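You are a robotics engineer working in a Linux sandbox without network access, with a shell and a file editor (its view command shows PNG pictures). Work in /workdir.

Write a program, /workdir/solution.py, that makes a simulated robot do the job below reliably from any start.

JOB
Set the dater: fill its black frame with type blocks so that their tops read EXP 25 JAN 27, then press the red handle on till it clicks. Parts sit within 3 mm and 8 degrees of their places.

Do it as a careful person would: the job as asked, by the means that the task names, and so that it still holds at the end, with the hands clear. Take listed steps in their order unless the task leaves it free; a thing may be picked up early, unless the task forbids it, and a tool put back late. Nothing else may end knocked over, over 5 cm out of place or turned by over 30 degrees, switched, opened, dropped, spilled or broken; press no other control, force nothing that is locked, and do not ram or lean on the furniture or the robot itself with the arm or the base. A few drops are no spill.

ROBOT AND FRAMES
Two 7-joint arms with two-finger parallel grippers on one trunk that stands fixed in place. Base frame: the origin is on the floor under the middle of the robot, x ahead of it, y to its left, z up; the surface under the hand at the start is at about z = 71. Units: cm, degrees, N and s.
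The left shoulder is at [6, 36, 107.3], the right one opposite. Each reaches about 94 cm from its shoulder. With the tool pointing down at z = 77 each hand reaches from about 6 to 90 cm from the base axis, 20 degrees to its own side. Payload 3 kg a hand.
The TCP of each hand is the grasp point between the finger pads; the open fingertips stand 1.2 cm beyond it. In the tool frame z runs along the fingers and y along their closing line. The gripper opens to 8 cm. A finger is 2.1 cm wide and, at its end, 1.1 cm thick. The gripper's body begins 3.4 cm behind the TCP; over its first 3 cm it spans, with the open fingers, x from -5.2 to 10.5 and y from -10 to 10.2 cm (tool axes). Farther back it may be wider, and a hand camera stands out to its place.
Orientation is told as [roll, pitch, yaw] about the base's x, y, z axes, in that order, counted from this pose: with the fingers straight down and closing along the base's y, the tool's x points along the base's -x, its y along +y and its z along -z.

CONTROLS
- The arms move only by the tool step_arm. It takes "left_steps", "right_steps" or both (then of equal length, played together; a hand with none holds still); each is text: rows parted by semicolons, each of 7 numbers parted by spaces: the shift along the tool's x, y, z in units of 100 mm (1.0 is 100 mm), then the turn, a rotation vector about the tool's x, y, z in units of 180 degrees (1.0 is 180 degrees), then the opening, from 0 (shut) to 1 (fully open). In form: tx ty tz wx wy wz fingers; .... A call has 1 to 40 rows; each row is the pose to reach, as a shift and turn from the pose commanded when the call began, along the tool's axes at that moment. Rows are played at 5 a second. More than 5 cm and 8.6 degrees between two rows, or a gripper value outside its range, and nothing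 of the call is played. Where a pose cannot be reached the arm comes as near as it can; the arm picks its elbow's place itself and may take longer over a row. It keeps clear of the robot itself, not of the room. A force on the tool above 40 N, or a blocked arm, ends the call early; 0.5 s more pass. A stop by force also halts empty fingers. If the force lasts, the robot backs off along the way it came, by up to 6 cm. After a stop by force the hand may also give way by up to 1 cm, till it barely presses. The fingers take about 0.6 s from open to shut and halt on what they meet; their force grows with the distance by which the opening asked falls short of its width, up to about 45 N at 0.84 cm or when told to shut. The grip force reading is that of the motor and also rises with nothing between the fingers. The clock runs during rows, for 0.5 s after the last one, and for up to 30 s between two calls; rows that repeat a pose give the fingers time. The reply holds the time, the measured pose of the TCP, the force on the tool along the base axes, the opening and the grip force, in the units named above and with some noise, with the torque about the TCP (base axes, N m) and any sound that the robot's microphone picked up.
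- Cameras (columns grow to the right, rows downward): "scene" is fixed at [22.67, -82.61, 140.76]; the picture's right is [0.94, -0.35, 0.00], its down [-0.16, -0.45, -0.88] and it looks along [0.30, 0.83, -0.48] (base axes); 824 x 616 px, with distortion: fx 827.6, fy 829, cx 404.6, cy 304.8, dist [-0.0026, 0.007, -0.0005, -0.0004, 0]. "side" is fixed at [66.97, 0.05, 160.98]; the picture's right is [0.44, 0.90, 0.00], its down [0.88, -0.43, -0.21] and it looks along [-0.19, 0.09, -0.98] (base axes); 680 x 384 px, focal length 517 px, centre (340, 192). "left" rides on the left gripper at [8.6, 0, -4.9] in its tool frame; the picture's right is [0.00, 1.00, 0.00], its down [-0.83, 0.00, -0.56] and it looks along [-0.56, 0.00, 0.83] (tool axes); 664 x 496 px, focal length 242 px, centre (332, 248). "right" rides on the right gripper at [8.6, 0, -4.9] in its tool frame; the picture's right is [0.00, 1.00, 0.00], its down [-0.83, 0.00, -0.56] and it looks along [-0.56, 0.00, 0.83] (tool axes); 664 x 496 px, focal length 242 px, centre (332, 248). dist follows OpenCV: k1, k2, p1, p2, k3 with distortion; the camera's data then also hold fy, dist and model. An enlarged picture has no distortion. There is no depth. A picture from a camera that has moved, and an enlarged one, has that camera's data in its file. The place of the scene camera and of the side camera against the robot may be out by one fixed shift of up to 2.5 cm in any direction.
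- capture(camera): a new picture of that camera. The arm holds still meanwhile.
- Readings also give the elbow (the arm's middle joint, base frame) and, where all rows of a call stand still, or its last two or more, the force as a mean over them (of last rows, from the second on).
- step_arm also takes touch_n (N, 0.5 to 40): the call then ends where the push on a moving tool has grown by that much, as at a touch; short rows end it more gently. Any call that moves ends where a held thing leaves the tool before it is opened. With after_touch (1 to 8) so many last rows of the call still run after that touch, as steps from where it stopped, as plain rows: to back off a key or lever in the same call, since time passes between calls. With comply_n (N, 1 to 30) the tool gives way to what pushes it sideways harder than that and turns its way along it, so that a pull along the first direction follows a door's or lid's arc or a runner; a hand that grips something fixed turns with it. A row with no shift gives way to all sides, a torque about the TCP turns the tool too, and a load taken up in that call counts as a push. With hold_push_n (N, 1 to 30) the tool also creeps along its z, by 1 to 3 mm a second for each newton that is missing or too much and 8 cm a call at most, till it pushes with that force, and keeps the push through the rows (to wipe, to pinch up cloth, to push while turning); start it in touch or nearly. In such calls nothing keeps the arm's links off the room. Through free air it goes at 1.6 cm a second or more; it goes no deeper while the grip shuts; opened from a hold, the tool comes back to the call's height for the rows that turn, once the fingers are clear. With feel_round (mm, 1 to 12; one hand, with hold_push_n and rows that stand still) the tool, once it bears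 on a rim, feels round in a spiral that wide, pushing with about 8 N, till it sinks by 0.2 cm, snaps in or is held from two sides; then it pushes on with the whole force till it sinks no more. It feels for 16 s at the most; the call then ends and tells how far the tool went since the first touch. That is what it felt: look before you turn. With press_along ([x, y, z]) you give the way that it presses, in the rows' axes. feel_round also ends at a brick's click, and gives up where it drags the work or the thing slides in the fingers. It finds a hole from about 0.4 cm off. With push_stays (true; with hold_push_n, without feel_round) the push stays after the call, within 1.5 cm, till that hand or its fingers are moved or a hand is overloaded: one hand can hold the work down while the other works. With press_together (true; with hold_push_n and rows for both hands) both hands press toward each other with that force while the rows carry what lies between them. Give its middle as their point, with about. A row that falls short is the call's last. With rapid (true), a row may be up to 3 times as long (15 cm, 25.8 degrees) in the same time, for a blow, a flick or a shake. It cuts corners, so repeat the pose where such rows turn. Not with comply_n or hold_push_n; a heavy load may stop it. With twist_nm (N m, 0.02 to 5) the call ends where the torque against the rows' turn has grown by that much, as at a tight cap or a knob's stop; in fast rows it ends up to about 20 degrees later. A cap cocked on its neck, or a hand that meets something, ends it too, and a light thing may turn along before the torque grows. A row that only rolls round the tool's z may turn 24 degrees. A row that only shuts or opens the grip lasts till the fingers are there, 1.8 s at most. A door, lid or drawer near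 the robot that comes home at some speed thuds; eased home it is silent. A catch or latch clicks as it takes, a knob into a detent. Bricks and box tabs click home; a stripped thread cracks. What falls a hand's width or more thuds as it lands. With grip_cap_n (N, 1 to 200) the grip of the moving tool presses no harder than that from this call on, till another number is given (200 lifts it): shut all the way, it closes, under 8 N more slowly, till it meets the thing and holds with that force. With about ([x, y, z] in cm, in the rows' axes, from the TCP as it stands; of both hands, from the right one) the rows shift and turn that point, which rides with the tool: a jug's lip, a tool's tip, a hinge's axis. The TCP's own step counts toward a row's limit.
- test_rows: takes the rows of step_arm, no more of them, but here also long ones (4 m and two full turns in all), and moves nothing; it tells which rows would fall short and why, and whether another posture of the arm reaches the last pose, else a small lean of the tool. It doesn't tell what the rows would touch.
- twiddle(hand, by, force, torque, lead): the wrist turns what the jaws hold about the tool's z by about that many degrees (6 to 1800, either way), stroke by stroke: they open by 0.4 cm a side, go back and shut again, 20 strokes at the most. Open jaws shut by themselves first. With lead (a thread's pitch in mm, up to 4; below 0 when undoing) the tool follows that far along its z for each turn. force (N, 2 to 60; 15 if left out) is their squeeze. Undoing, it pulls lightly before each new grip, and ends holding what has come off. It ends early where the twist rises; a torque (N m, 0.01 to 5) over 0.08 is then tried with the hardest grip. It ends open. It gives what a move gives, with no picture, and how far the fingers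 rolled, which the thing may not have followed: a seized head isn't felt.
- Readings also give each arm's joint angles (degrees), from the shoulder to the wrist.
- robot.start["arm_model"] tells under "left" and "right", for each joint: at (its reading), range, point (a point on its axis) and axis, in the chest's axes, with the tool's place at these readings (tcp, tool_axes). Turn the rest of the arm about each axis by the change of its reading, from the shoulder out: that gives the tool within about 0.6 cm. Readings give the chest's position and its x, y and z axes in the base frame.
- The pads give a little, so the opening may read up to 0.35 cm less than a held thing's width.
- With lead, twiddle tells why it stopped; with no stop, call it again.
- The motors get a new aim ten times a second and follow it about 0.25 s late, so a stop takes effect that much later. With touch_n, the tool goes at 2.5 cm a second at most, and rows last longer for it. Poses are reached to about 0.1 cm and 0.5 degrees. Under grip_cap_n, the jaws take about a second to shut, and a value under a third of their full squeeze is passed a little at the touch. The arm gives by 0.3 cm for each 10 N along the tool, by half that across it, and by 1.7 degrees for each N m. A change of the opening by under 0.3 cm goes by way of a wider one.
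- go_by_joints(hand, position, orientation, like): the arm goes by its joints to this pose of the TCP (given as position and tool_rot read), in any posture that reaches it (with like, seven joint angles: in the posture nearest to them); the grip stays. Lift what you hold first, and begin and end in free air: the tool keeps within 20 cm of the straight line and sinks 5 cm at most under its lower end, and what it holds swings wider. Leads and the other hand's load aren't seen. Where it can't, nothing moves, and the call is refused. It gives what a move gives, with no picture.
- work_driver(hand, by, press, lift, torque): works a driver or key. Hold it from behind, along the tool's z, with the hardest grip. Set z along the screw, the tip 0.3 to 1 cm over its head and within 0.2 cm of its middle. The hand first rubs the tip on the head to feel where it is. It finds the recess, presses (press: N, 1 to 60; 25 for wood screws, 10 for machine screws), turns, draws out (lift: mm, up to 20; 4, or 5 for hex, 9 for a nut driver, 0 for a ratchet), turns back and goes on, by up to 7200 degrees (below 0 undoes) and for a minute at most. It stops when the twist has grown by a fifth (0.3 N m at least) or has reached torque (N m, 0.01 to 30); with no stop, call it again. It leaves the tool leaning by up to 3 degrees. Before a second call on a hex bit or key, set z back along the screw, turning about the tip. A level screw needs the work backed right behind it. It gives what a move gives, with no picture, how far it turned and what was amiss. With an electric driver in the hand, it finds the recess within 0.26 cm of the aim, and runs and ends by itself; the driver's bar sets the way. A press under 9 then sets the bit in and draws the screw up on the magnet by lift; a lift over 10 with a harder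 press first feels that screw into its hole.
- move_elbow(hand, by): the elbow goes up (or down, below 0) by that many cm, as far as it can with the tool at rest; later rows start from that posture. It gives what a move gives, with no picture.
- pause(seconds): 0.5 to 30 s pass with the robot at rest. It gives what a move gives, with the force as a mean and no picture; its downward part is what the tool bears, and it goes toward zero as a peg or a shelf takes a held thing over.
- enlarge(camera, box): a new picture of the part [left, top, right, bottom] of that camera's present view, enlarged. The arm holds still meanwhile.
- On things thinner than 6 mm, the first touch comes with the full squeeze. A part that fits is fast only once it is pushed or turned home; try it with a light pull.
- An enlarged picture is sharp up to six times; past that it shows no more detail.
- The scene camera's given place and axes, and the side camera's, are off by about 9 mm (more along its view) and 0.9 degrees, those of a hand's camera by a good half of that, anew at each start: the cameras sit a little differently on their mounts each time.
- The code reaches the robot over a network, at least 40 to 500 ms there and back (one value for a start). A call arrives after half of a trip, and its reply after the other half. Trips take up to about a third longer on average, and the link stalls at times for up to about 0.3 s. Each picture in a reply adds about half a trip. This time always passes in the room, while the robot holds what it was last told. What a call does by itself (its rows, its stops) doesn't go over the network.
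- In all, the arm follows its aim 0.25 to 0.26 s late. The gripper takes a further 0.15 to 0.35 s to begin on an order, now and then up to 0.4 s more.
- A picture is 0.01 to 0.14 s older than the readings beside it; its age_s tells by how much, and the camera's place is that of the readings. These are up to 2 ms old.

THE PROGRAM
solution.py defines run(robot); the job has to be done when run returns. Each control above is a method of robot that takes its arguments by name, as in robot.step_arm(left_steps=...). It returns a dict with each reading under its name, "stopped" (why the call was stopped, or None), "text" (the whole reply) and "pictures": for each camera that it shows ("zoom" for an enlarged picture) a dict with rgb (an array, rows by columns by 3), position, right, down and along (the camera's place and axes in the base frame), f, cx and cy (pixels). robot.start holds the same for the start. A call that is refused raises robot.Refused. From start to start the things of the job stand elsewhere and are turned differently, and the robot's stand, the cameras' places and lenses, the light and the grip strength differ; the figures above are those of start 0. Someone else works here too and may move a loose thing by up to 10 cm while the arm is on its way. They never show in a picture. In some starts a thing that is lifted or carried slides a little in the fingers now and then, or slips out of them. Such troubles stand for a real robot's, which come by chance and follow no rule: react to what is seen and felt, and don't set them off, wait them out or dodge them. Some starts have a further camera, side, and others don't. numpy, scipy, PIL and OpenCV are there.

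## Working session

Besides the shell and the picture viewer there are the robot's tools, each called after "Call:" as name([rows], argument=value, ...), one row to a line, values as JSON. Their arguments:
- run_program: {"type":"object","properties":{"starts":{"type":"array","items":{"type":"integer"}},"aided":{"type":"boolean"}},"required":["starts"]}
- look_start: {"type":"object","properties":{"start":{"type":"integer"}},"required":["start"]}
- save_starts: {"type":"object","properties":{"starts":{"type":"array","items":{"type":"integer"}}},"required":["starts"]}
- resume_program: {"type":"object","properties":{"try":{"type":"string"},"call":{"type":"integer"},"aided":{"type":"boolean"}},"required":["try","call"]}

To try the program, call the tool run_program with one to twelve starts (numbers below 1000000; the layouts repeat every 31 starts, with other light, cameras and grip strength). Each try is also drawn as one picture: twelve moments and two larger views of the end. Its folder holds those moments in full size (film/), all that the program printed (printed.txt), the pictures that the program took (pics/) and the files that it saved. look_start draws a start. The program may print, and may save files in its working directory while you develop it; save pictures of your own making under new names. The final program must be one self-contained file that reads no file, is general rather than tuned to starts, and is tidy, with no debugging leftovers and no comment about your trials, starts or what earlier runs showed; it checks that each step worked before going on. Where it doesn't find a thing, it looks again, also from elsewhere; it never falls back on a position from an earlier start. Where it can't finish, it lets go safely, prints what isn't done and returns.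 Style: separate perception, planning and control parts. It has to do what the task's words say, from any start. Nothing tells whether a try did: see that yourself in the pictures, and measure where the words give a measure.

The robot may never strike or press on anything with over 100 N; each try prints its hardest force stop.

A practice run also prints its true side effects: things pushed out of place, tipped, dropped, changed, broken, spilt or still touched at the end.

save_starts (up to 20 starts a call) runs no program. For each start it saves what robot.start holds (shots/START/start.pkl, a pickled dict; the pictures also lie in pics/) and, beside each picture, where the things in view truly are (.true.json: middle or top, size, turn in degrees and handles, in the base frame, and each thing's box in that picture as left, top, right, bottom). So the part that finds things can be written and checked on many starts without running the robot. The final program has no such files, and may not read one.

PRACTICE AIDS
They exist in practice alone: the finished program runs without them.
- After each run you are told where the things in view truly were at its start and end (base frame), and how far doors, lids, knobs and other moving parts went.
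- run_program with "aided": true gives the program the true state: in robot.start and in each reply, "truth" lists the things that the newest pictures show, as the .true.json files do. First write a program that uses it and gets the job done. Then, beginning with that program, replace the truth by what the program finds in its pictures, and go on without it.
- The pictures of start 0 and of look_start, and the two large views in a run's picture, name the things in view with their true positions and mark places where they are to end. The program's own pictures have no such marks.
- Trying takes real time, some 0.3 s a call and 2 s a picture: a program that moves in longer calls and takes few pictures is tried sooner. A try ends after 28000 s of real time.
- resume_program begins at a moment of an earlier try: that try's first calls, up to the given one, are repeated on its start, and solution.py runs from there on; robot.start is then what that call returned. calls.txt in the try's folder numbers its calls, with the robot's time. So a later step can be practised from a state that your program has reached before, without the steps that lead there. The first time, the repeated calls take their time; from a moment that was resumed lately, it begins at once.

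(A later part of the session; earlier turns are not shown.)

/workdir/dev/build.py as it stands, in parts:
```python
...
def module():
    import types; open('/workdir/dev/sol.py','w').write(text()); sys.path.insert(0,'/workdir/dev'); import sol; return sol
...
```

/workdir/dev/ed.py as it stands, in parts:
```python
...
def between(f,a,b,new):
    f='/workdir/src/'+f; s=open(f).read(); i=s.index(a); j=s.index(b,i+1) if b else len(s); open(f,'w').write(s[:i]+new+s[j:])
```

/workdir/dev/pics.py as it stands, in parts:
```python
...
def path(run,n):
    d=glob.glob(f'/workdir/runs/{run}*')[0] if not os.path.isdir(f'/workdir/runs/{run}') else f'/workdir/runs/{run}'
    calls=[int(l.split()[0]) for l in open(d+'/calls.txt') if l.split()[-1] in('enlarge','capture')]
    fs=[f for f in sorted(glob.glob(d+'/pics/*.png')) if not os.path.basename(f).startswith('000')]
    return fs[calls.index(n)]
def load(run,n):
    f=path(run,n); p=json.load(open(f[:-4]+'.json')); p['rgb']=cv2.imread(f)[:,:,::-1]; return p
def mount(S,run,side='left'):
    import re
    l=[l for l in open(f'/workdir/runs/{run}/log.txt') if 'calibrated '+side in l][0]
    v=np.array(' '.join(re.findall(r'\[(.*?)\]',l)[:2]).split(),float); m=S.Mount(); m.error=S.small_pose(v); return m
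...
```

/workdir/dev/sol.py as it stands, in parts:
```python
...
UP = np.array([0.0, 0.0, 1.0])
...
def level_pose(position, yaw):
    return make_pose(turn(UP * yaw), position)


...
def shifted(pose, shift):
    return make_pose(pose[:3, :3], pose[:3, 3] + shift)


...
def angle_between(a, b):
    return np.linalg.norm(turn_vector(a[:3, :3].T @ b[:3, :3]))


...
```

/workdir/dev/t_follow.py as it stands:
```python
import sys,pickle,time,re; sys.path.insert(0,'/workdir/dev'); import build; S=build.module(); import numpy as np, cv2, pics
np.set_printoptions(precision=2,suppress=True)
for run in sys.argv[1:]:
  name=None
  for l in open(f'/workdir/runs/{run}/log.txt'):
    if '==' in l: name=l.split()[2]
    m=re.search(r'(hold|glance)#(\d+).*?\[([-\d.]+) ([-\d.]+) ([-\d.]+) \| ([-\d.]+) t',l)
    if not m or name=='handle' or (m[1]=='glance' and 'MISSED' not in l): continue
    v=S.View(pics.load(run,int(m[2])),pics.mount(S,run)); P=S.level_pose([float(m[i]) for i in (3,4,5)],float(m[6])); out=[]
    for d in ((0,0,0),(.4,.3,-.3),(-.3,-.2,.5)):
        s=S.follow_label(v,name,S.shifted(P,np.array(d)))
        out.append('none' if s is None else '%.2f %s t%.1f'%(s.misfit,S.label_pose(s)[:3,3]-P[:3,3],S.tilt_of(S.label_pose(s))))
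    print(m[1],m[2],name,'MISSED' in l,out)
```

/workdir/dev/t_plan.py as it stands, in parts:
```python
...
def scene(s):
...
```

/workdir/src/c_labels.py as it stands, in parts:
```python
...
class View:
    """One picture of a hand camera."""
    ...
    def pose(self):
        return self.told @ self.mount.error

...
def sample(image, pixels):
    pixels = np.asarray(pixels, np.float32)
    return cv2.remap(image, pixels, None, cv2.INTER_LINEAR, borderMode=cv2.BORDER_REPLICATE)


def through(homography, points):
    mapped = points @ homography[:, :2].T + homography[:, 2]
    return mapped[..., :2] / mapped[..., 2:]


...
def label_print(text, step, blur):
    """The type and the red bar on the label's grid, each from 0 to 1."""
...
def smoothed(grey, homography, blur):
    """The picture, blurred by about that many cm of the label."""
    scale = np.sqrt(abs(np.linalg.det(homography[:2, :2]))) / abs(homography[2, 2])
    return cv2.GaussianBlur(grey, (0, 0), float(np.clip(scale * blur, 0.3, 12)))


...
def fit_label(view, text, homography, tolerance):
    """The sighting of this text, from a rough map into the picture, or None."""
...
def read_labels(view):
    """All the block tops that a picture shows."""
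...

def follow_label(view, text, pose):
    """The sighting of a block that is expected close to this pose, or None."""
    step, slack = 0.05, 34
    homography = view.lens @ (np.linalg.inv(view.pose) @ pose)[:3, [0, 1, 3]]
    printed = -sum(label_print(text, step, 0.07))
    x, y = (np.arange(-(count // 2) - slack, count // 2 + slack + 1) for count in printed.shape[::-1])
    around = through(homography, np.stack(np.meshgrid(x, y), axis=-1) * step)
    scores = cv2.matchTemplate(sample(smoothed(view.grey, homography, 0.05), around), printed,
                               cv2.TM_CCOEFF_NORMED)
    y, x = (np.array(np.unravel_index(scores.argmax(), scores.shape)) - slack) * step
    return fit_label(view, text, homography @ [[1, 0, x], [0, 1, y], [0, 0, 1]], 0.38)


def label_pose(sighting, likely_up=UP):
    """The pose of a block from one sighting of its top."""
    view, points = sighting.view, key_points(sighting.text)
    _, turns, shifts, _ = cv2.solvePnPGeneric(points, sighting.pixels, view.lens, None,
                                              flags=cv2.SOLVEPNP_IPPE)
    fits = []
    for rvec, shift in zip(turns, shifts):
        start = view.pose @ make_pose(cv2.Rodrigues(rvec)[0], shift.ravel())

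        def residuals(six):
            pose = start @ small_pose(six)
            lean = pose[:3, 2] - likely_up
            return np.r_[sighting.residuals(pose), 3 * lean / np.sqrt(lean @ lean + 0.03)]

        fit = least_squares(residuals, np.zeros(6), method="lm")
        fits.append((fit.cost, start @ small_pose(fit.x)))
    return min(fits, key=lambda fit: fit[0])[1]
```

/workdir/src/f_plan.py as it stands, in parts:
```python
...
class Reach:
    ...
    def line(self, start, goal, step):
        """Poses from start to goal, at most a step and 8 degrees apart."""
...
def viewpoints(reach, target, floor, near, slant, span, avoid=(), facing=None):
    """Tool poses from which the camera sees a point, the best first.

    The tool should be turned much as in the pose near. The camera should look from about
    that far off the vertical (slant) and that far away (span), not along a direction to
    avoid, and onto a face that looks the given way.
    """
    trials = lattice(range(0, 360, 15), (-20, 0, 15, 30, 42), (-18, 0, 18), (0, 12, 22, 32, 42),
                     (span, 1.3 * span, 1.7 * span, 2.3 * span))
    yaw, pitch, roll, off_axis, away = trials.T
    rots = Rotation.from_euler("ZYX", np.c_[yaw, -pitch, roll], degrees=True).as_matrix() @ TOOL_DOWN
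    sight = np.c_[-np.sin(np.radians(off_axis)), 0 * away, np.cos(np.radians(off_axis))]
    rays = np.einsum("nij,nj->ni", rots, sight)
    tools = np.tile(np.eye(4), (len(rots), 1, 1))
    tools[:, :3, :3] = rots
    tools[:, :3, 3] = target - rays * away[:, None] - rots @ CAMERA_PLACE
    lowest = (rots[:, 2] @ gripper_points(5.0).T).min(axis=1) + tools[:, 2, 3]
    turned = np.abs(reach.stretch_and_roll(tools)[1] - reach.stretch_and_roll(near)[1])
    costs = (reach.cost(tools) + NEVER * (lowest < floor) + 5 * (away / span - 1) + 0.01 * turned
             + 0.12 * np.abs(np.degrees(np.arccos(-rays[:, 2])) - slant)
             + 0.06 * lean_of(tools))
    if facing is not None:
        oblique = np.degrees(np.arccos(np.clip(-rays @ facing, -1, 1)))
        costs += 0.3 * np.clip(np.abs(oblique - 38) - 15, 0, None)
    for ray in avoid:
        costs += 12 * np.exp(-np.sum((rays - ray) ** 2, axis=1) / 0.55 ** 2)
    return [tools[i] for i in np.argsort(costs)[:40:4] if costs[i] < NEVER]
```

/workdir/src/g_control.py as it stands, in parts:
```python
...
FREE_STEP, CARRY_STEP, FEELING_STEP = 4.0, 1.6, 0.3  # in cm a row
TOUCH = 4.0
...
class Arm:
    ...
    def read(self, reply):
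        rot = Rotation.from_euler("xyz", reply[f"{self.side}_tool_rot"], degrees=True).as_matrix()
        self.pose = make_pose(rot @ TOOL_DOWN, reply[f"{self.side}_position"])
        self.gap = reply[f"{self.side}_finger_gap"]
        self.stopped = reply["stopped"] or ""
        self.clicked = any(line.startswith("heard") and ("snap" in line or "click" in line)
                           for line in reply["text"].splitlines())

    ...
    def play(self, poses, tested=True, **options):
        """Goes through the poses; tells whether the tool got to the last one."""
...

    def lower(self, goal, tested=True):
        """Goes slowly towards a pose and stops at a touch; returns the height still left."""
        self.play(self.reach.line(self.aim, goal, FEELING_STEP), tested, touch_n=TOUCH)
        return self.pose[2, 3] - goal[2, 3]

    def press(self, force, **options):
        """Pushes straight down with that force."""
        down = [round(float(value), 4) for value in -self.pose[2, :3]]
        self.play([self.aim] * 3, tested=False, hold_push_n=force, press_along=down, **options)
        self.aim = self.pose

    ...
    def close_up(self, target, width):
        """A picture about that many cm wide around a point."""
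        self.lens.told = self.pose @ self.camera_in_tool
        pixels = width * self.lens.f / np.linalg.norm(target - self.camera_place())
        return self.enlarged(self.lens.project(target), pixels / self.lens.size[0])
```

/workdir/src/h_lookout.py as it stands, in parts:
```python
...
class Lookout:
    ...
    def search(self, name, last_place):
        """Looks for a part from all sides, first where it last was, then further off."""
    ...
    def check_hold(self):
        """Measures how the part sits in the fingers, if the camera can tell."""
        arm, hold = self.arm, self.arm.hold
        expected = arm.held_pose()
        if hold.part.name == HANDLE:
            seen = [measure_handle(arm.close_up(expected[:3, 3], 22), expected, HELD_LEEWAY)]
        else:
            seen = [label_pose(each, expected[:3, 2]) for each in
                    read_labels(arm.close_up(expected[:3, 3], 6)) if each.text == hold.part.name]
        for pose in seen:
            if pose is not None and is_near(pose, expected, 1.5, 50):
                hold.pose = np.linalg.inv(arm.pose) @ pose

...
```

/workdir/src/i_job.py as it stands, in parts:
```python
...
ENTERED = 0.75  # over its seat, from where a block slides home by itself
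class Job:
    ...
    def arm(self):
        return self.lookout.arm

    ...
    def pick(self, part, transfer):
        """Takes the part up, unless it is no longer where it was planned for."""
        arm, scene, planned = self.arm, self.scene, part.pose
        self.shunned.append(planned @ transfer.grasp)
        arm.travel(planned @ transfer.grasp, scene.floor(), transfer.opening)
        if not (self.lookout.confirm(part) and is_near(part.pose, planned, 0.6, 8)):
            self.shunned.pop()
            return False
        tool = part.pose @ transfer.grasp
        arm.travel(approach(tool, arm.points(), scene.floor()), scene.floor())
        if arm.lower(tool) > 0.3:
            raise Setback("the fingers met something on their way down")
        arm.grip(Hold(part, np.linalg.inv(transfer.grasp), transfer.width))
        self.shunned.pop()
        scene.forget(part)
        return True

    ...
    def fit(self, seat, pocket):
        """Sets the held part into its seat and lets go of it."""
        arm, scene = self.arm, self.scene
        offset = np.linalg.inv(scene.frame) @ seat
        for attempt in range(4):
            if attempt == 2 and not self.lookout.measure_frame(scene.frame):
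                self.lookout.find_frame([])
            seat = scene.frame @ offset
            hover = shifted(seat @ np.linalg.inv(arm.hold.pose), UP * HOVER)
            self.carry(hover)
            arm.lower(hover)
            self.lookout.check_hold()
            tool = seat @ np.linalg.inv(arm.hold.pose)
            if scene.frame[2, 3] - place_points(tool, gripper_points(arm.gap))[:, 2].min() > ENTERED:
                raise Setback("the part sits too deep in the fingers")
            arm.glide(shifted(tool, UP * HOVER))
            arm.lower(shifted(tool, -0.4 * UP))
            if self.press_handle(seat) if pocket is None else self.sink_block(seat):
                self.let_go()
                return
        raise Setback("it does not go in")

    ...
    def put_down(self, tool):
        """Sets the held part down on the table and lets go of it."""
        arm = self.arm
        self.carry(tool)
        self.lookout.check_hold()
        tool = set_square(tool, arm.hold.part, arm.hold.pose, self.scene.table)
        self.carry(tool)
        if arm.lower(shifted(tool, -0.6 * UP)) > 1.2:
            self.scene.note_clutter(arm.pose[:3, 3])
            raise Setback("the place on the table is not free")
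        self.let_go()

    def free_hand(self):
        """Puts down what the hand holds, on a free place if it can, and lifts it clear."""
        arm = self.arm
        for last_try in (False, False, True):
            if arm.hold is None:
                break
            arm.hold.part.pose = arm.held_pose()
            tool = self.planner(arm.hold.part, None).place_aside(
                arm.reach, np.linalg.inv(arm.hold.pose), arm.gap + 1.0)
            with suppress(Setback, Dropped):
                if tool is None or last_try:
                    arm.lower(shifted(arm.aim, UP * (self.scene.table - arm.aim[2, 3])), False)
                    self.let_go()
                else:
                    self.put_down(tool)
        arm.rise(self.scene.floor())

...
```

```bash
cd /workdir; python3 - <<'E'
import sys; sys.path.insert(0,'dev'); from ed import *
between('c_labels.py','def follow_label(','def label_pose(','''def follow_label(view, text, pose):
    """The sighting of a block that is expected close to this pose, or None."""
    step, slack = 0.05, 34
    homography = view.lens @ (np.linalg.inv(view.pose) @ pose)[:3, [0, 1, 3]]
    printed = -sum(label_print(text, step, 0.07))
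    rows, columns = np.array(printed.shape) // 2 + slack
    grid = np.stack(np.meshgrid(np.arange(-columns, columns + 1), np.arange(-rows, rows + 1)), -1)
    seen = sample(smoothed(view.grey, homography, 0.05), through(homography, grid * step))
    scores = cv2.matchTemplate(*(image - cv2.GaussianBlur(image, (0, 0), 5)
                                 for image in (np.log(seen + 10), printed)), cv2.TM_CCOEFF_NORMED)
    peaks = np.argwhere(scores == ndimage.maximum_filter(scores, 7))
    for y, x in (peaks[np.argsort(-scores[tuple(peaks.T)])[:5]] - slack) * step:
        sighting = fit_label(view, text, homography @ [[1, 0, x], [0, 1, y], [0, 0, 1]], 0.3)
        if sighting:
            return sighting
    return None


''')
between('h_lookout.py','            seen = [label_pose(each, expected','        for pose in seen:','''            view, text = arm.close_up(expected[:3, 3], 6.5), hold.part.name
            followed = follow_label(view, text, expected)
            seen = [label_pose(each, expected[:3, 2])
                    for each in ([followed] if followed else read_labels(view)) if each.text == text]
''')
sub('f_plan.py','''np.degrees(np.arccos(-rays[:, 2]))''','''np.degrees(np.arccos(np.minimum(-rays[:, 2], 1)))''')
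between('g_control.py','    def lower(','    def press(','''    def lower(self, goal, slack, tested=True):
        """Goes slowly towards a pose till it touches; tells whether it got within the slack.

        A first touch may be a mere graze, so it goes on for as long as that gets it further.
        """
        left = self.pose[2, 3] - goal[2, 3]
        for _ in range(4):
            self.play(self.reach.line(self.aim, goal, FEELING_STEP), tested, touch_n=TOUCH)
            before, left = left, self.pose[2, 3] - goal[2, 3]
            if left < slack or left > before - 0.15 or self.clicked:
                break
        return left < slack

''')
sub('i_job.py','if arm.lower(tool) > 0.3:','if not arm.lower(tool, 0.25):')
sub('i_job.py','arm.lower(hover)','arm.lower(hover, 0.25)')
sub('i_job.py','arm.lower(shifted(tool, -0.4 * UP))','arm.lower(shifted(tool, -0.4 * UP), 0.4 + (0.2 if pocket is None else ENTERED))')
sub('i_job.py','if arm.lower(shifted(tool, -0.6 * UP)) > 1.2:','if not arm.lower(shifted(tool, -0.6 * UP), 1.1):')
sub('i_job.py','arm.lower(shifted(arm.aim, UP * (self.scene.table - arm.aim[2, 3])), False)','arm.lower(shifted(arm.aim, UP * (self.scene.table - arm.aim[2, 3])), 0, False)')
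E
python3 dev/t_follow.py 015_start0;python3 dev/build.py dev/hooks.py; cat > dev/brief.py <<'E'
import sys,glob,re
import numpy as np
for d in sorted(sum((glob.glob(f'/workdir/runs/{a}*') for a in sys.argv[1:]),[]),key=lambda d:(d.split('/')[-1][:3],int(d.split('start')[-1]))):
    L=open(d+'/log.txt').read().split('\n'); print('#####',d.split('/')[-1],L[-2][:60],'| feel',sum('feel_round' in l for l in L),'| missed',sum('glance' in l and 'MISSED' in l for l in L),'|',[l[7:22] for l in L if 'table' in l[:14]],[l.split()[4] for l in L if 'calibrated' in l])
    cur=''
    for i,l in enumerate(L):
        if '==' in l: cur=l.split('==')[1]
        big=False
        m=re.search(r'moved \[(.*?)\] \[(.*?)\]',l)
        if m: big=np.abs(np.array(m[1].split(),float)).max()>.3 or np.abs(np.array(m[2].split(),float)).max()>3
        m=re.search(r'err\[(.*?)\]',l)
        if m and 'MISSED' not in l: big|=np.abs(np.array(m[1].split(),float)).max()>.25
        if '!!' in l or 'TEST' in l or 'STOPOVER' in l or ('hold' in l[:14] and 'MISSED' in l) or big or 'found#' in l or 'row False' in l or ('heard' in l and 'snap' not in l and 'True' not in l.split('heard')[1]) or 'Traceback' in l or 'Error' in l: print(cur.ljust(8),l[:190])
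E
```

```text
hold 57 2 False ['0.11 [0.02 0.01 0.02] t1.1', '0.11 [0.02 0.01 0.02] t1.1', '0.11 [0.02 0.01 0.02] t1.1']
hold 63 2 False ['0.11 [0.02 0.02 0.02] t1.2', '0.11 [0.02 0.02 0.02] t1.2', '0.11 [0.02 0.02 0.02] t1.2']
hold 84 5 False ['0.10 [0. 0. 0.] t0.3', '0.10 [0. 0. 0.] t0.3', '0.10 [0. 0. 0.] t0.3']
hold 90 5 True ['0.13 [-0.01  0.    0.03] t0.3', '0.13 [-0.01  0.    0.03] t0.3', '0.13 [-0.01  0.    0.03] t0.3']
hold 115 2 False ['0.10 [0.04 0.03 0.03] t1.0', '0.10 [0.04 0.03 0.03] t1.0', '0.10 [0.04 0.03 0.03] t1.0']
hold 121 2 False ['0.10 [0.04 0.04 0.04] t0.8', '0.10 [0.04 0.04 0.04] t0.8', '0.10 [0.04 0.04 0.04] t0.8']
glance 145 7 True ['none', 'none', 'none']
hold 160 7 True ['0.14 [-0.1   0.08  0.1 ] t0.7', '0.14 [-0.1   0.08  0.1 ] t0.7', '0.14 [-0.1   0.08  0.1 ] t0.7']
hold 165 7 True ['0.12 [-0.08  0.03  0.08] t0.9', '0.12 [-0.08  0.03  0.08] t0.9', 'none']
glance 168 7 True ['none', 'none', 'none']
hold 193 EXP True ['0.13 [-0.09 -0.01 -0.04] t0.5', '0.13 [-0.09 -0.01 -0.04] t0.5', '0.13 [-0.09 -0.01 -0.04] t0.5']
hold 198 EXP True ['0.15 [-0.08 -0.04 -0.06] t0.5', '0.15 [-0.08 -0.04 -0.06] t0.5', '0.15 [-0.08 -0.04 -0.06] t0.5']
hold 219 JAN True ['0.16 [-0.06 -0.02 -0.03] t0.2', '0.16 [-0.06 -0.02 -0.03] t0.2', '0.16 [-0.06 -0.02 -0.03] t0.2']
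hold 225 JAN True ['0.15 [-0.11 -0.03 -0.05] t0.7', '0.15 [-0.11 -0.03 -0.05] t0.7', 'none']
1842 lines
```

Call:
run_program(starts=[2,10,16,7], aided=true)

```text
start 2: the program ran to its end; ended at 386 s after 281 calls; force stops 0; side effects: none; picture: runs/016_start2/film.png
truly, at the start (base frame, cm): exp type block middle [67.8, -13.0, 72.5], turned -116.0 degrees; two type block middle [81.8, 5.2, 72.5], turned 35.0 degrees; five type block middle [63.4, 5.9, 72.5], turned 24.0 degrees; jan type block middle [89.1, 7.2, 72.5], turned 120.0 degrees; two type block middle [68.0, 1.6, 72.5], turned -71.0 degrees; seven type block middle [62.8, -15.1, 72.5], turned -80.0 degrees; dater handle middle [75.6, -3.3, 73.8], turned -139.0 degrees; kitchen scale tare button middle [68.5, -28.2, 72.9], slid to -0.0 (shut 0.0, open 0.2); three type block middle [54.6, -15.4, 72.9], turned -135.0 degrees; dater frame middle [73.2, 11.0, 72.8], turned -135.0 degrees; jun type block middle [62.4, -7.6, 72.9], turned -135.0 degrees; kitchen scale middle [78.5, -30.4, 71.9], turned -135.0 degrees; one type block middle [56.6, -4.9, 72.9], turned -135.0 degrees; order card middle [87.3, -18.7, 71.0], turned -47.0 degrees; black marker pen middle [85.6, -6.1, 71.9], turned 135.0 degrees
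truly, at the end (base frame, cm): exp type block middle [76.8, 14.6, 73.1], turned -135.0 degrees; two type block middle [75.1, 12.9, 73.1], turned -135.0 degrees; five type block middle [73.8, 11.6, 73.1], turned -136.0 degrees; jan type block middle [72.0, 9.8, 73.1], turned -135.0 degrees; two type block middle [70.3, 8.1, 73.1], turned -135.0 degrees; seven type block middle [69.0, 6.8, 73.1], turned -135.0 degrees; dater handle middle [73.2, 11.0, 76.3], turned -135.0 degrees; dater frame middle [73.2, 11.0, 72.8], turned -135.0 degrees; jun type block middle [62.4, -7.6, 72.9], turned -135.0 degrees; marker cap middle [89.2, -2.8, 72.0], turned 134.0 degrees; black marker pen middle [85.6, -6.1, 71.9], turned 135.0 degrees; one type block middle [56.6, -4.9, 72.9], turned -135.0 degrees; three type block middle [54.6, -15.4, 72.9], turned -135.0 degrees; order card middle [87.3, -18.7, 71.0], turned -47.0 degrees; kitchen scale tare button middle [68.5, -28.2, 72.9], slid to -0.0 (shut 0.0, open 0.2)
truly, parts that move: kitchen scale tare button slides from 0 (shut) to 2 (open) mm: -0 at the start, -0 to -0 on the way, -0 at the end; right front corner flap turns from 0 (shut) to 90 (open) degrees: 0 at the start, 0 to 0 on the way, 0 at the end; right front corner flap tab turns from 0 (shut) to 60 (open) degrees: 0 at the start, 0 to 0 on the way, 0 at the end
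The dater reads EXP 25 JAN 27 and its handle is on.

start 10: the program ran to its end; ended at 440 s after 337 calls; force stops 0; side effects: none; picture: runs/016_start10/film.png
truly, at the start (base frame, cm): exp type block middle [76.9, 2.1, 72.5], turned -53.0 degrees; two type block middle [78.0, -9.1, 72.5], turned -119.0 degrees; five type block middle [79.2, -4.4, 72.5], turned -92.0 degrees; jan type block middle [72.1, 16.8, 72.5], turned -121.0 degrees; two type block middle [71.7, -15.9, 72.5], turned 170.0 degrees; seven type block middle [68.4, 9.2, 72.5], turned 31.0 degrees; dater handle middle [88.4, 9.5, 73.8], turned -100.0 degrees; three type block middle [58.1, -11.9, 72.9], turned -135.0 degrees; kitchen scale tare button middle [72.1, -24.7, 72.9], slid to -0.0 (shut 0.0, open 0.2); one type block middle [60.1, -1.4, 72.9], turned -135.0 degrees; jun type block middle [66.0, -4.0, 72.9], turned -135.0 degrees; dater frame middle [76.7, 14.5, 72.8], turned -135.0 degrees; kitchen scale middle [82.0, -26.9, 71.9], turned -135.0 degrees
truly, at the end (base frame, cm): exp type block middle [80.4, 18.3, 73.1], turned -135.0 degrees; two type block middle [73.8, 11.7, 73.1], turned -135.0 degrees; five type block middle [77.3, 15.2, 73.1], turned -135.0 degrees; jan type block middle [75.6, 13.4, 73.1], turned -135.0 degrees; two type block middle [78.6, 16.5, 73.1], turned -135.0 degrees; seven type block middle [72.5, 10.4, 73.1], turned -134.0 degrees; dater handle middle [76.7, 14.5, 76.3], turned -135.0 degrees; dater frame middle [76.7, 14.5, 72.8], turned -135.0 degrees; jun type block middle [66.0, -4.0, 72.9], turned -135.0 degrees; marker cap middle [92.7, 0.7, 72.0], turned 134.0 degrees; black marker pen middle [89.1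, -2.6, 71.9], turned 135.0 degrees; one type block middle [60.1, -1.4, 72.9], turned -135.0 degrees; three type block middle [58.1, -11.9, 72.9], turned -135.0 degrees; order card middle [90.9, -15.2, 71.0], turned -47.0 degrees; kitchen scale tare button middle [72.1, -24.7, 72.9], slid to -0.0 (shut 0.0, open 0.2)
truly, parts that move: kitchen scale tare button slides from 0 (shut) to 2 (open) mm: -0 at the start, -0 to -0 on the way, -0 at the end; top cabinet drawer slides from 0 (shut) to 455 (open) mm: 0 at the start, 0 to 0 on the way, 0 at the end; right front corner flap tab turns from 0 (shut) to 60 (open) degrees: 0 at the start, 0 to 0 on the way, 0 at the end; right front corner flap turns from 0 (shut) to 90 (open) degrees: 0 at the start, 0 to 0 on the way, 0 at the end
The dater reads EXP 25 JAN 27 and its handle is on.

start 16: the program ran to its end; ended at 500 s after 320 calls; force stops 0; side effects: none; picture: runs/016_start16/film.png
truly, at the start (base frame, cm): exp type block middle [58.7, -4.2, 72.5], turned -38.0 degrees; two type block middle [68.5, 11.9, 72.5], turned 99.0 degrees; five type block middle [61.7, 26.8, 72.5], turned -131.0 degrees; jan type block middle [66.8, 5.6, 72.5], turned -50.0 degrees; two type block middle [39.6, 6.7, 72.5], turned 33.0 degrees; seven type block middle [54.4, -8.0, 72.5], turned -3.0 degrees; dater handle middle [77.3, 25.2, 73.8], turned -127.0 degrees; kitchen scale tare button middle [61.4, -14.1, 72.9], slid to -0.0 (shut 0.0, open 0.2); jun type block middle [55.4, 6.6, 72.9], turned -135.0 degrees; three type block middle [47.5, -1.3, 72.9], turned -135.0 degrees; kitchen scale middle [71.4, -16.3, 71.9], turned -135.0 degrees; one type block middle [49.5, 9.2, 72.9],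 turned -135.0 degrees; order card middle [80.3, -4.6, 71.0], turned -47.0 degrees; dater frame middle [66.1, 25.1, 72.8], turned -135.0 degrees; black marker pen middle [78.5, 8.0, 71.9], turned 135.0 degrees; marker cap middle [82.1, 11.3, 72.0], turned 134.0 degrees
truly, at the end (base frame, cm): exp type block middle [69.7, 28.7, 73.1], turned -135.0 degrees; two type block middle [68.0, 27.0, 73.1], turned -135.0 degrees; five type block middle [66.8, 25.7, 73.1], turned -135.0 degrees; jan type block middle [65.0, 24.0, 73.1], turned -135.0 degrees; two type block middle [63.2, 22.2, 73.1], turned -134.0 degrees; seven type block middle [62.0, 20.9, 73.1], turned -135.0 degrees; dater handle middle [66.1, 25.1, 76.3], turned -135.0 degrees; dater frame middle [66.1, 25.1, 72.8], turned -135.0 degrees; jun type block middle [55.4, 6.6, 72.9], turned -135.0 degrees; marker cap middle [82.1, 11.3, 72.0], turned 134.0 degrees; black marker pen middle [78.5, 8.0, 71.9], turned 135.0 degrees; one type block middle [49.5, 9.2, 72.9], turned -135.0 degrees; three type block middle [47.5, -1.3, 72.9], turned -135.0 degrees; order card middle [80.3, -4.6, 71.0], turned -47.0 degrees; kitchen scale tare button middle [61.4, -14.1, 72.9], slid to -0.0 (shut 0.0, open 0.2)
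truly, parts that move: kitchen scale tare button slides from 0 (shut) to 2 (open) mm: -0 at the start, -0 to -0 on the way, -0 at the end; top cabinet drawer slides from 0 (shut) to 455 (open) mm: 0 at the start, 0 to 0 on the way, 0 at the end; right front corner flap tab turns from 0 (shut) to 60 (open) degrees: 0 at the start, 0 to 0 on the way, 0 at the end; right front corner flap turns from 0 (shut) to 90 (open) degrees: 0 at the start, 0 to 0 on the way, 0 at the end; right front corner flap turns from 0 (shut) to 90 (open) degrees: 0 at the start, 0 to 0 on the way, 0 at the end; right front corner flap turns from 0 (shut) to 90 (open) degrees: 0 at the start, 0 to 0 on the way, 0 at the end
The dater reads EXP 25 JAN 27 and its handle is on.

start 7: the program ran to its end; ended at 362 s after 262 calls; force stops 0; side effects: none; picture: runs/016_start7/film.png
truly, at the start (base frame, cm): exp type block middle [57.5, 0.3, 72.5], turned 24.0 degrees; two type block middle [50.1, -11.8, 72.5], turned -69.0 degrees; five type block middle [52.0, 16.5, 72.5], turned -152.0 degrees; jan type block middle [59.1, -7.3, 72.5], turned 155.0 degrees; two type block middle [37.9, 2.3, 72.5], turned 107.0 degrees; seven type block middle [61.0, 10.0, 72.5], turned -92.0 degrees; dater handle middle [71.2, 13.6, 73.8], turned -136.0 degrees; kitchen scale tare button middle [57.9, -17.6, 72.9], slid to -0.0 (shut 0.0, open 0.2); kitchen scale middle [67.9, -19.8, 71.9], turned -135.0 degrees; jun type block middle [51.8, 3.0, 72.9], turned -135.0 degrees; order card middle [76.7, -8.1, 71.0], turned -47.0 degrees; three type block middle [44.0, -4.8, 72.9], turned -135.0 degrees; black marker pen middle [74.9, 4.5, 71.9], turned 135.0 degrees; one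 type block middle [46.0, 5.7, 72.9], turned -135.0 degrees; card offcut middle [84.1, -17.7, 71.0], turned -115.0 degrees; marker cap middle [78.6, 7.8, 72.0], turned 134.0 degrees
truly, at the end (base frame, cm): exp type block middle [66.3, 25.3, 73.1], turned -135.0 degrees; two type block middle [59.8, 18.7, 73.1], turned -135.0 degrees; five type block middle [63.3, 22.2, 73.1], turned -135.0 degrees; jan type block middle [61.5, 20.5, 73.1], turned -135.0 degrees; two type block middle [64.6, 23.5, 73.1], turned -135.0 degrees; seven type block middle [58.4, 17.4, 73.1], turned -135.0 degrees; dater handle middle [62.6, 21.6, 76.3], turned -135.0 degrees; dater frame middle [62.6, 21.6, 72.8], turned -135.0 degrees; jun type block middle [51.8, 3.0, 72.9], turned -135.0 degrees; marker cap middle [78.6, 7.8, 72.0], turned 134.0 degrees; black marker pen middle [74.9, 4.5, 71.9], turned 135.0 degrees; one type block middle [46.0, 5.7, 72.9], turned -135.0 degrees; three type block middle [44.0, -4.8, 72.9], turned -135.0 degrees; order card middle [76.7, -8.1, 71.0], turned -47.0 degrees; kitchen scale tare button middle [57.9, -17.6, 72.9], slid to -0.0 (shut 0.0, open 0.2)
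truly, parts that move: kitchen scale tare button slides from 0 (shut) to 2 (open) mm: -0 at the start, -0 to -0 on the way, -0 at the end; top cabinet drawer slides from 0 (shut) to 455 (open) mm: 0 at the start, 0 to 0 on the way, 0 at the end; right front corner flap tab turns from 0 (shut) to 60 (open) degrees: 0 at the start, 0 to 0 on the way, 0 at the end
The dater reads EXP 25 JAN 27 and its handle is on.
```

```bash
cd /workdir; python3 dev/brief.py 016; grep -h "touch at" runs/016*/log.txt | awk '{$1="";$2="";$3="";print}' | tr '\n' ' '
```

```text
##### 016_start2  385.5 end calls 281 real 370 cpu 56 | feel 2 | missed 1 | ['table 70.96 fra'] ['0.021']
 2 1       86.4   hold#59 MISSED [75.08 12.77 78.05 | -135.3 t0.1]  err[-0.02 -0.03 -0.05] yaw-0.3 tilt 0
 2 1      102.2   hold#67 MISSED [75.10 13.05 75.19 | -134.9 t0.2]  err[-0.    0.05 -0.11] yaw0.1 tilt 0
 2 4      172.4   hold#118 moved [-0.27  0.07  0.07] [ 0.8 -0.3  0.5] [70.14 7.74 77.92 | -135.7 t0.8]  err[-0.08 -0.26 -0.08] yaw-0.7 tilt 0
 JAN 3    278.9   plan STOPOVER cost 20.0 fitter open 4.7 tool [89.11 7.14 74.18 | -179.7 l50.0] grasp [0.   0.   0.15] goal [82.00 23.00 73.96 | 140.0 t0.0]
 handle None  357.9   glance#259 handle seen [75.87 -3.36 72.14 | 41.4 t5.3] res 31 err[ 0.17 -0.01 -0.47] yaw-179.5 tilt 0
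##### 016_start7  362.3 end calls 262 real 351 cpu 55 | feel 3 | missed 1 | ['table 70.89 fra'] ['0.026']
 2 4      182.8   hold#129 moved [-0.04 -0.    0.  ] [ 0.1 -0.   0.1] [59.54 18.61 74.66 | -134.5 t0.2]  err[-0.26 -0.09 -0.24] yaw0.5 tilt 1
 EXP 0    253.0 !! Dropped the part slipped out of the fingers in play
 EXP 0    253.0 !! search EXP near [57.38  0.42 80.28]
 EXP 0    255.8    found#180 ['[57.34 0.46 73.93 | 23.6 t0.2]']
 EXP 0    282.5   hold#199 moved [-0.16 -0.08  0.42] [-0.2  0.4 -0. ] [66.08 25.20 77.48 | -135.1 t0.4]  err[-0.11  0.01 -0.12] yaw-0.1 tilt 0
##### 016_start10  440.2 end calls 337 real 418 cpu 63 | feel 2 | missed 0 | ['table 71.32 fra'] ['0.032', '0.038']
           16.2 !! Setback the hand was stopped on its way in travel
           19.7 !! Setback the hand was stopped on its way in travel
 2 1       61.5   plan STOPOVER cost 12.6 HELPER open 2.6 tool [77.94 -9.07 73.72 | -28.9 l0.5] grasp [ 0.   0.  -0.2] goal [65.50 -14.50 74.32 | -120.0 t0.0]
 2 1      159.1   hold#110 MISSED [78.71 16.51 77.95 | -135.2 t0.2]  err[-0.09  0.01 -0.05] yaw0.8 tilt 0
 2 1      164.6   hold#117 MISSED [78.63 16.46 75.20 | -134.7 t0.2]  err[-0.07 -0.03  0.  ] yaw0.3 tilt 0
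 5 2      186.1   plan STOPOVER cost 13.1 fitter open 2.6 tool [78.78 -4.33 73.83 | 178.1 l24.5] grasp [-0.  -0.3 -0.2] goal [70.00 -10.00 74.32 | -100.0 t0.0]
 7 5      298.7   glance#222 7 seen [69.46 9.80 72.54 | 26.6 t11.1] res 38 err[ 1.27  0.4  -1.43] yaw-4.1 tilt 0
 7 5      333.4   hold#250 moved [ 0.14  0.01 -0.08] [1.4 0.6 2.8] [72.54 10.63 74.75 | -138.1 t1.6]  err[0.02 0.27 0.05] yaw-5.1 tilt 1
##### 016_start16  499.6 end calls 320 real 472 cpu 63 | feel 4 | missed 5 | ['table 70.96 fra'] ['0.021']
 5 2      124.8   plan STOPOVER cost 10.5 fitter open 2.6 tool [61.75 26.74 74.14 | -41.4 l0.6] grasp [0.   0.   0.15] goal [68.50 15.50 73.96 | -140.0 t0.0]
 handle None  465.5 !! Dropped the part slipped out of the fingers in play
 handle None  465.5 !! search handle near [70.24 25.18 81.27]
 handle None  468.9    found#295 ['[76.70 24.93 72.55 | 53.6 t2.0]']
   [-0.03 0.06 0.68]    [-0.01 0.03 0.44]    [ 0.05 -0.02 0.49]    [-0.14 -0. 1.05]    [-0.1 -0.12 0.99]    [-0.06 -0.01 -0. ]    [0.06 0.01 0.08]    [ 0.03 -0.01 0.39]    [0.02 0.1 1.48]    [-0.04 -0.02 1.03]    [-0.02 -0.02 0.98]    [-0.02 -0.03 0.99]    [0.03 0.02 0.11]    [-0.05 0.01 0.03]    [-0.03 0.08 1.07]    [ 0.04 -0.03 -0.05]    [-0.02 0. 1.03]    [ 0.04 -0. 0.37]    [-0.03 0.11 0.3 ]    [-0.06 0. 0.28]    [-0. -0.07 0.06]    [-0.06 0.07 0.06]    [-0.04 0.12 1.1 ]    [-0. 0.04 0.97]    [0.01 0.08 1.09]    [0.02 0.1 0. ]    [0.04 0.03 0.4 ]    [ 0.06 -0.1 0.04] 
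```

```bash
cd /workdir; head -22 runs/016_start10/log.txt | cut -c1-250; sed -n '/== 7 5/,/== EXP/p' runs/016_start10/log.txt | cut -c1-200; head -30 runs/016_start10/calls.txt | tr '\n' ';'; python3 dev/pics.py 016_start10 222 250 110 016_start2 59 118 259 016_start7 129 016_start16 295
```

```text
  16.2 !! Setback the hand was stopped on its way in travel
  19.7 !! Setback the hand was stopped on its way in travel
  32.8 calibrated left doubt 0.032 mount [-0.14 -0.1  -0.33] [-0.12 -0.31  0.73] z [74.32 74.32]
  37.3 measure_frame#32 True [76.66 14.57 73.42 | -135.1 t0.0]
  37.3 table 71.32 frame [76.66 14.57 73.42 | -135.1 t0.0]
       JUN [65.90 -3.95 74.32 | -135.0 t0.3] res 37
       1 [60.03 -1.33 74.32 | -135.1 t0.1] res 35
       3 [58.06 -11.81 74.32 | -135.0 t0.2] res 14
       2 [71.18 -15.59 74.32 | 170.1 t1.5] res 9
       JAN [71.85 16.92 74.32 | -121.2 t0.4] res 19
       7 [68.25 9.36 74.32 | 30.5 t1.3] res 20
       EXP [76.57 2.37 74.32 | -53.1 t0.3] res 15
       2 [77.72 -8.69 74.32 | -119.3 t0.3] res 13
       5 [78.86 -4.05 74.32 | -92.1 t0.5] res 13
       handle [88.66 9.52 72.40 | 78.9 t8.6] res 6
  37.3 == 2 1
  41.9   glance#35 2 seen [77.94 -9.07 73.92 | -118.9 t0.5] res 43 err[-0.05  0.02 -0.08] yaw0.1 tilt 0
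  61.5   plan STOPOVER cost 12.6 HELPER open 2.6 tool [77.94 -9.07 73.72 | -28.9 l0.5] grasp [ 0.   0.  -0.2] goal [65.50 -14.50 74.32 | -120.0 t0.0]
  89.6 calibrated right doubt 0.038 mount [-0.13  0.13 -0.72] [ 0.   -0.07  0.23] z [74.4  74.41 74.41]
  98.7   glance#68 2 seen [77.97 -9.17 74.02 | -119.3 t0.4] res 40 err[-0.04 -0.07  0.02] yaw-0.3 tilt 0
 106.6   grip 2 gap 1.31 at [78.03 -9.26 73.84 | -29.0 l0.4]
 111.4   hold#77 moved [-0.14 -0.07  0.17] [-0.9 -1.5  0. ] [65.78 -14.67 80.90 | -120.0 t1.7]  err[ 0.13 -0.18 -0.1 ] yaw0.0 tilt 1
 286.9 == 7 5
 290.3   glance#217 7 seen [68.36 9.26 73.91 | 30.4 t0.8] res 45 err[-0.05  0.07 -0.09] yaw-0.6 tilt 0
 290.3   plan final cost 6.2 fitter open 3.4 tool [68.10 9.11 73.71 | 30.4 l0.8] grasp [-0.3  0.  -0.2] goal [72.48 10.41 74.52 | -135.1 t0.0]
 298.7   glance#222 7 seen [69.46 9.80 72.54 | 26.6 t11.1] res 38 err[ 1.27  0.4  -1.43] yaw-4.1 tilt 0
 302.1   glance#226 7 seen [68.38 9.31 73.90 | 30.6 t0.1] res 52 err[-0.01  0.11 -0.1 ] yaw-0.4 tilt 0
 302.1   plan final cost 5.3 fitter open 3.4 tool [68.64 9.46 74.05 | 30.6 l0.1] grasp [0.3  0.   0.15] goal [72.48 10.41 74.52 | -135.1 t0.0]
 304.3   glance#229 7 seen [68.41 9.28 73.88 | 30.7 t0.4] res 42 err[ 0.02  0.09 -0.12] yaw-0.3 tilt 0
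 312.3   grip 7 gap 2.10 at [68.71 9.51 73.98 | 30.6 l0.5]
 324.5   hold#242 moved [ 0.09 -0.12 -0.11] [0.8 0.5 1.9] [72.32 10.48 78.04 | -137.2 t1.1]  err[-0.09  0.11 -0.06] yaw-2.3 tilt 0
 328.6    #246 {'touch_n': 4.0} [72.39, 10.15, 75.62] [-0.7, 0.9, 0.0] 2.1 ['stopped in row 10 (left hand): the force on the tool changed by as much as was asked; the commanded pose now l']
 329.8    #248 {'touch_n': 4.0} [72.4, 10.14, 75.62] [0.0, 0.3, 1.4] 2.1 ['stopped in row 2 (left hand): the force on the tool changed by as much as was asked; the commanded pose now li']
 329.8   touch at [-0.14 -0.    1.05]
 333.4    #249 {'hold_push_n': 6, 'feel_round': 3} [72.26, 10.16, 74.72] [-0.4, -0.8, 0.8] 2.1 ['the left tool went since the first touch: [-0.13, 0.05, -0.91]', 'stopped in row 5 (left hand): it sank
 333.4   hold#250 moved [ 0.14  0.01 -0.08] [1.4 0.6 2.8] [72.54 10.63 74.75 | -138.1 t1.6]  err[0.02 0.27 0.05] yaw-5.1 tilt 1
 333.4   in True [-0.2  -0.12  0.23]
 336.6   glance#253 7 seen [72.45 10.44 74.47 | -134.6 t0.3] res 40 err[-0.15  0.03 -0.13] yaw0.4 tilt 0
 336.6 == EXP 0
1 0.1 s test_rows;2 2.3 s step_arm;3 2.4 s test_rows;4 4.8 s step_arm;5 4.8 s capture;6 4.9 s enlarge;7 5.1 s enlarge;8 7.7 s enlarge;9 7.8 s enlarge;10 8.6 s test_rows;11 10.9 s step_arm;12 11.0 s capture;13 11.1 s enlarge;14 12.0 s enlarge;15 13.6 s enlarge;16 13.7 s enlarge;17 14.0 s test_rows;18 16.2 s step_arm;19 16.5 s test_rows;20 19.7 s step_arm;21 19.7 s test_rows;22 22.9 s step_arm;23 22.9 s enlarge;24 24.7 s test_rows;25 28.2 s step_arm;26 28.4 s enlarge;27 29.1 s test_rows;28 32.8 s step_arm;29 32.9 s enlarge;30 35.2 s test_rows;
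```

View /workdir/dev/t1.png

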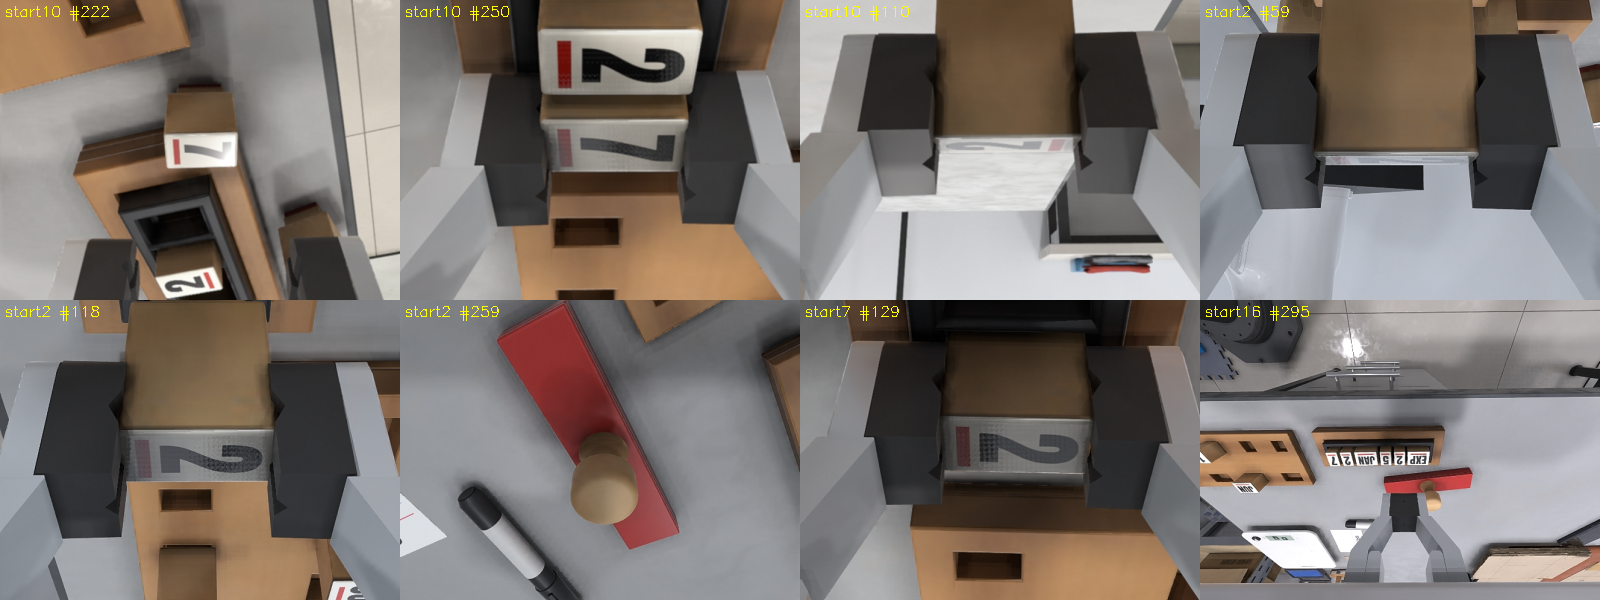

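```bash
cd /workdir; export OMP_NUM_THREADS=1 OPENBLAS_NUM_THREADS=1; grep -h "grip JAN" -A1 runs/016_start2/log.txt | cut -c1-200; cat > dev/t_q.py <<'E'
import sys,pickle,time,re,glob; sys.path.insert(0,'/workdir/dev'); import build; S=build.module(); import numpy as np, cv2, pics
np.set_printoptions(precision=2,suppress=True); R=[]
for run in sys.argv[1:]:
  name=None
  for l in open(f'/workdir/runs/{run}/log.txt'):
    if '==' in l: name=l.split()[2]
    m=re.search(r'(hold|glance)#(\d+).*?\[([-\d.]+) ([-\d.]+) ([-\d.]+) \| ([-\d.]+) t.*err\[(.*?)\] yaw([-\d.]+)',l)
    if not m or name=='handle' or 'left' not in pics.path(run,int(m[2]))+'left': continue
    v=S.View(pics.load(run,int(m[2])),pics.mount(S,run)); P=S.level_pose(np.array([float(m[i]) for i in (3,4,5)])-np.array(m[7].split(),float),float(m[6])-float(m[8]))
    s=S.follow_label(v,name,P)
    if s: T=S.label_pose(s); R.append((run,m[1],int(m[2]),name,s.misfit,s.resolution,T[:3,3]-P[:3,3],S.angle_between(T,P)))
off={r:np.median([x[6] for x in R if x[0]==r and x[1]=='glance'],0) for r in sys.argv[1:]}
for kind in ('glance','hold'):
    X=sorted([x for x in R if x[1]==kind],key=lambda x:x[4]); print(kind,len(X))
    print(' '.join('%.2f:%.2f/%.0f'%(x[4],np.linalg.norm(x[6]-off[x[0]]),x[7]) for x in X))
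E
python3 dev/t_q.py 015_start0 016_start2 016_start7 016_start10 016_start16
```

```text
 295.7   grip JAN gap 3.36 at [89.03 7.14 74.02 | -179.5 l48.8]
 301.1   hold#211 moved [ 0.12  0.07 -0.05] [0.1 0.6 1. ] [82.05 22.91 80.65 | 139.5 t1.3]  err[ 0.05 -0.06 -0.05] yaw0.5 tilt 1
--
 329.7   grip JAN gap 2.11 at [82.01 22.90 73.81 | -40.3 l0.4]
 338.7   hold#238 moved [ 0.07 -0.07  0.04] [ 0.1 -0.4 -0.5] [72.09 9.65 77.94 | -134.7 t0.7]  err[ 0.   -0.04 -0.06] yaw0.4 tilt 0
glance 113
0.03:0.02/1 0.03:0.06/0 0.03:0.04/1 0.03:0.06/0 0.03:0.02/0 0.03:0.07/1 0.04:0.07/1 0.04:0.17/1 0.04:0.10/1 0.04:0.03/1 0.04:0.09/1 0.04:0.06/1 0.04:0.41/1 0.04:0.03/1 0.04:0.09/1 0.04:0.04/1 0.04:0.06/0 0.04:0.08/0 0.04:0.04/0 0.04:0.04/1 0.04:0.06/1 0.04:0.10/1 0.04:0.02/1 0.04:0.07/0 0.04:0.35/1 0.04:0.03/1 0.04:0.12/1 0.04:0.02/0 0.04:0.03/1 0.04:0.04/0 0.04:0.02/1 0.04:0.08/1 0.04:0.05/0 0.04:0.05/1 0.04:0.13/1 0.04:0.04/1 0.04:0.11/1 0.04:0.03/1 0.04:0.01/0 0.04:0.06/1 0.04:0.05/1 0.04:0.12/1 0.04:0.03/1 0.04:0.06/0 0.05:0.05/1 0.05:0.04/1 0.05:0.02/0 0.05:0.09/0 0.05:0.02/0 0.05:0.11/1 0.05:0.15/1 0.05:0.04/1 0.05:0.12/1 0.05:0.06/0 0.05:0.07/1 0.05:0.05/0 0.05:0.05/0 0.05:0.08/0 0.05:0.01/0 0.05:0.10/1 0.05:0.07/0 0.05:0.08/0 0.06:0.06/0 0.06:0.09/0 0.06:0.05/0 0.06:0.12/1 0.06:0.07/1 0.06:0.09/0 0.06:0.04/0 0.06:0.06/1 0.06:0.02/1 0.06:0.03/0 0.06:0.07/0 0.06:0.03/1 0.06:0.01/1 0.06:0.04/1 0.06:0.07/1 0.06:0.03/0 0.06:0.06/1 0.06:0.02/0 0.06:0.06/1 0.06:0.04/0 0.06:0.08/0 0.06:0.01/0 0.07:0.04/0 0.07:0.07/0 0.07:0.04/1 0.07:0.07/1 0.07:0.05/1 0.07:0.06/0 0.07:0.05/1 0.07:0.07/0 0.07:0.04/0 0.07:0.15/2 0.07:0.03/1 0.07:0.05/0 0.07:0.05/0 0.07:0.05/0 0.07:0.04/1 0.07:0.04/1 0.08:0.03/1 0.08:0.07/0 0.08:0.11/1 0.08:0.08/1 0.09:0.07/1 0.09:0.05/0 0.10:0.38/2 0.10:0.04/0 0.11:0.07/0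 0.12:0.05/1 0.20:0.58/82 0.22:0.77/80 0.25:0.28/1
hold 60
0.10:0.10/1 0.10:0.12/1 0.10:0.11/0 0.10:0.14/1 0.11:0.11/1 0.11:0.15/1 0.11:0.07/0 0.11:0.15/1 0.12:0.13/2 0.12:0.15/1 0.12:0.06/1 0.12:0.25/1 0.13:0.12/1 0.13:0.20/1 0.13:0.10/0 0.13:0.24/1 0.13:0.10/1 0.13:0.10/1 0.13:0.18/1 0.13:0.15/1 0.14:0.17/1 0.14:0.06/1 0.14:0.13/1 0.14:0.61/2 0.14:0.05/1 0.14:0.06/1 0.15:0.09/1 0.15:0.07/0 0.15:0.25/1 0.15:0.04/1 0.15:0.06/1 0.15:0.03/0 0.15:0.27/1 0.15:0.05/1 0.15:0.02/0 0.15:0.29/1 0.16:0.02/0 0.16:0.07/1 0.16:0.15/1 0.16:0.08/0 0.16:0.01/0 0.17:0.09/1 0.17:0.08/1 0.17:0.14/1 0.17:0.23/1 0.17:0.07/0 0.18:0.06/0 0.18:0.05/3 0.18:0.21/2 0.19:0.13/0 0.19:0.07/0 0.19:0.11/1 0.20:0.14/0 0.20:0.05/0 0.20:0.09/1 0.21:0.12/0 0.21:0.19/1 0.21:0.26/2 0.22:0.16/1 0.26:0.24/5
```

```bash
cd /workdir; grep -h '!!' runs/009*/printed.txt runs/010*/printed.txt | grep -v "left the tool" | cut -c1-130 | awk '{k=$3} k!=p{print} {p=k}'
```

```text
  !! lift five 49.3 (array([0.01, 0.02, 2.21]), [61.7, 26.8, 78.7], -131.0, 1) 2.09 None []
  !! lift jan 83.7 (array([-0.05,  0.03,  2.05]), [35.1, 2.3, 79.0], 54.0, 0) 2.07 None []
  !! lower exp 25.6 (array([-0.19,  0.04,  1.79]), [66.4, 18.3, 75.5], -135.0, 0) 2.08 None []
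  !! carry two 62.2 (array([ 0.12, -0.01,  1.54]), [64.5, 16.4, 79.5], -135.0, 1) 2.09 None []
  !! lift exp 19.4 (array([0.1 , 0.06, 1.55]), [59.2, -5.1, 79.2], 58.0, 2) 2.11 None []
  !! lift two 45.6 (array([-0.08,  0.02,  1.5 ]), [50.0, -11.9, 79.6], -70.0, 1) 2.1 None []
  !! lower jan 99.5 (array([ 0.08, -0.03,  1.89]), [61.4, 20.4, 75.5], -135.0, 1) 2.1 None []
  !! lift five 60.8 (array([-0.04,  0.04,  2.19]), [61.6, 26.9, 78.0], -130.0, 0) 2.1 None []
  !! lift jan 86.3 (array([-0.16, -0.03,  1.03]), [66.9, 5.5, 79.1], -50.0, 0) 2.13 None []
  !! carry two 122.1 (array([-0.06,  0.06,  1.14]), [63.2, 22.1, 79.8], -135.0, 0) 2.14 None []
  !! lift exp 18.1 (array([0.03, 0.03, 1.46]), [70.2, 4.6, 78.8], 65.0, 1) 2.07 None []
  !! carry two 48.2 (array([ 0.22, -0.05,  0.82]), [64.6, 16.6, 80.2], -134.0, 0) 2.11 None []
  !! lift five 70.5 (array([0.17, 0.04, 0.77]), [54.8, -10.0, 79.4], -77.0, 0) 2.13 None []
  !! carry two 126.2 (array([0.15, 0.06, 0.76]), [59.6, 11.4, 80.4], -135.0, 0) 2.13 None []
  !! lift seven 153.6 (array([0.13, 0.03, 0.71]), [63.9, -9.3, 79.4], -135.0, 0) 2.16 None []
  !! lower dater h 193.8 (array([-0.01, -0.  ,  2.43]), [62.7, 14.4, 77.8], -140.0, 1) 2.82 None []
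```

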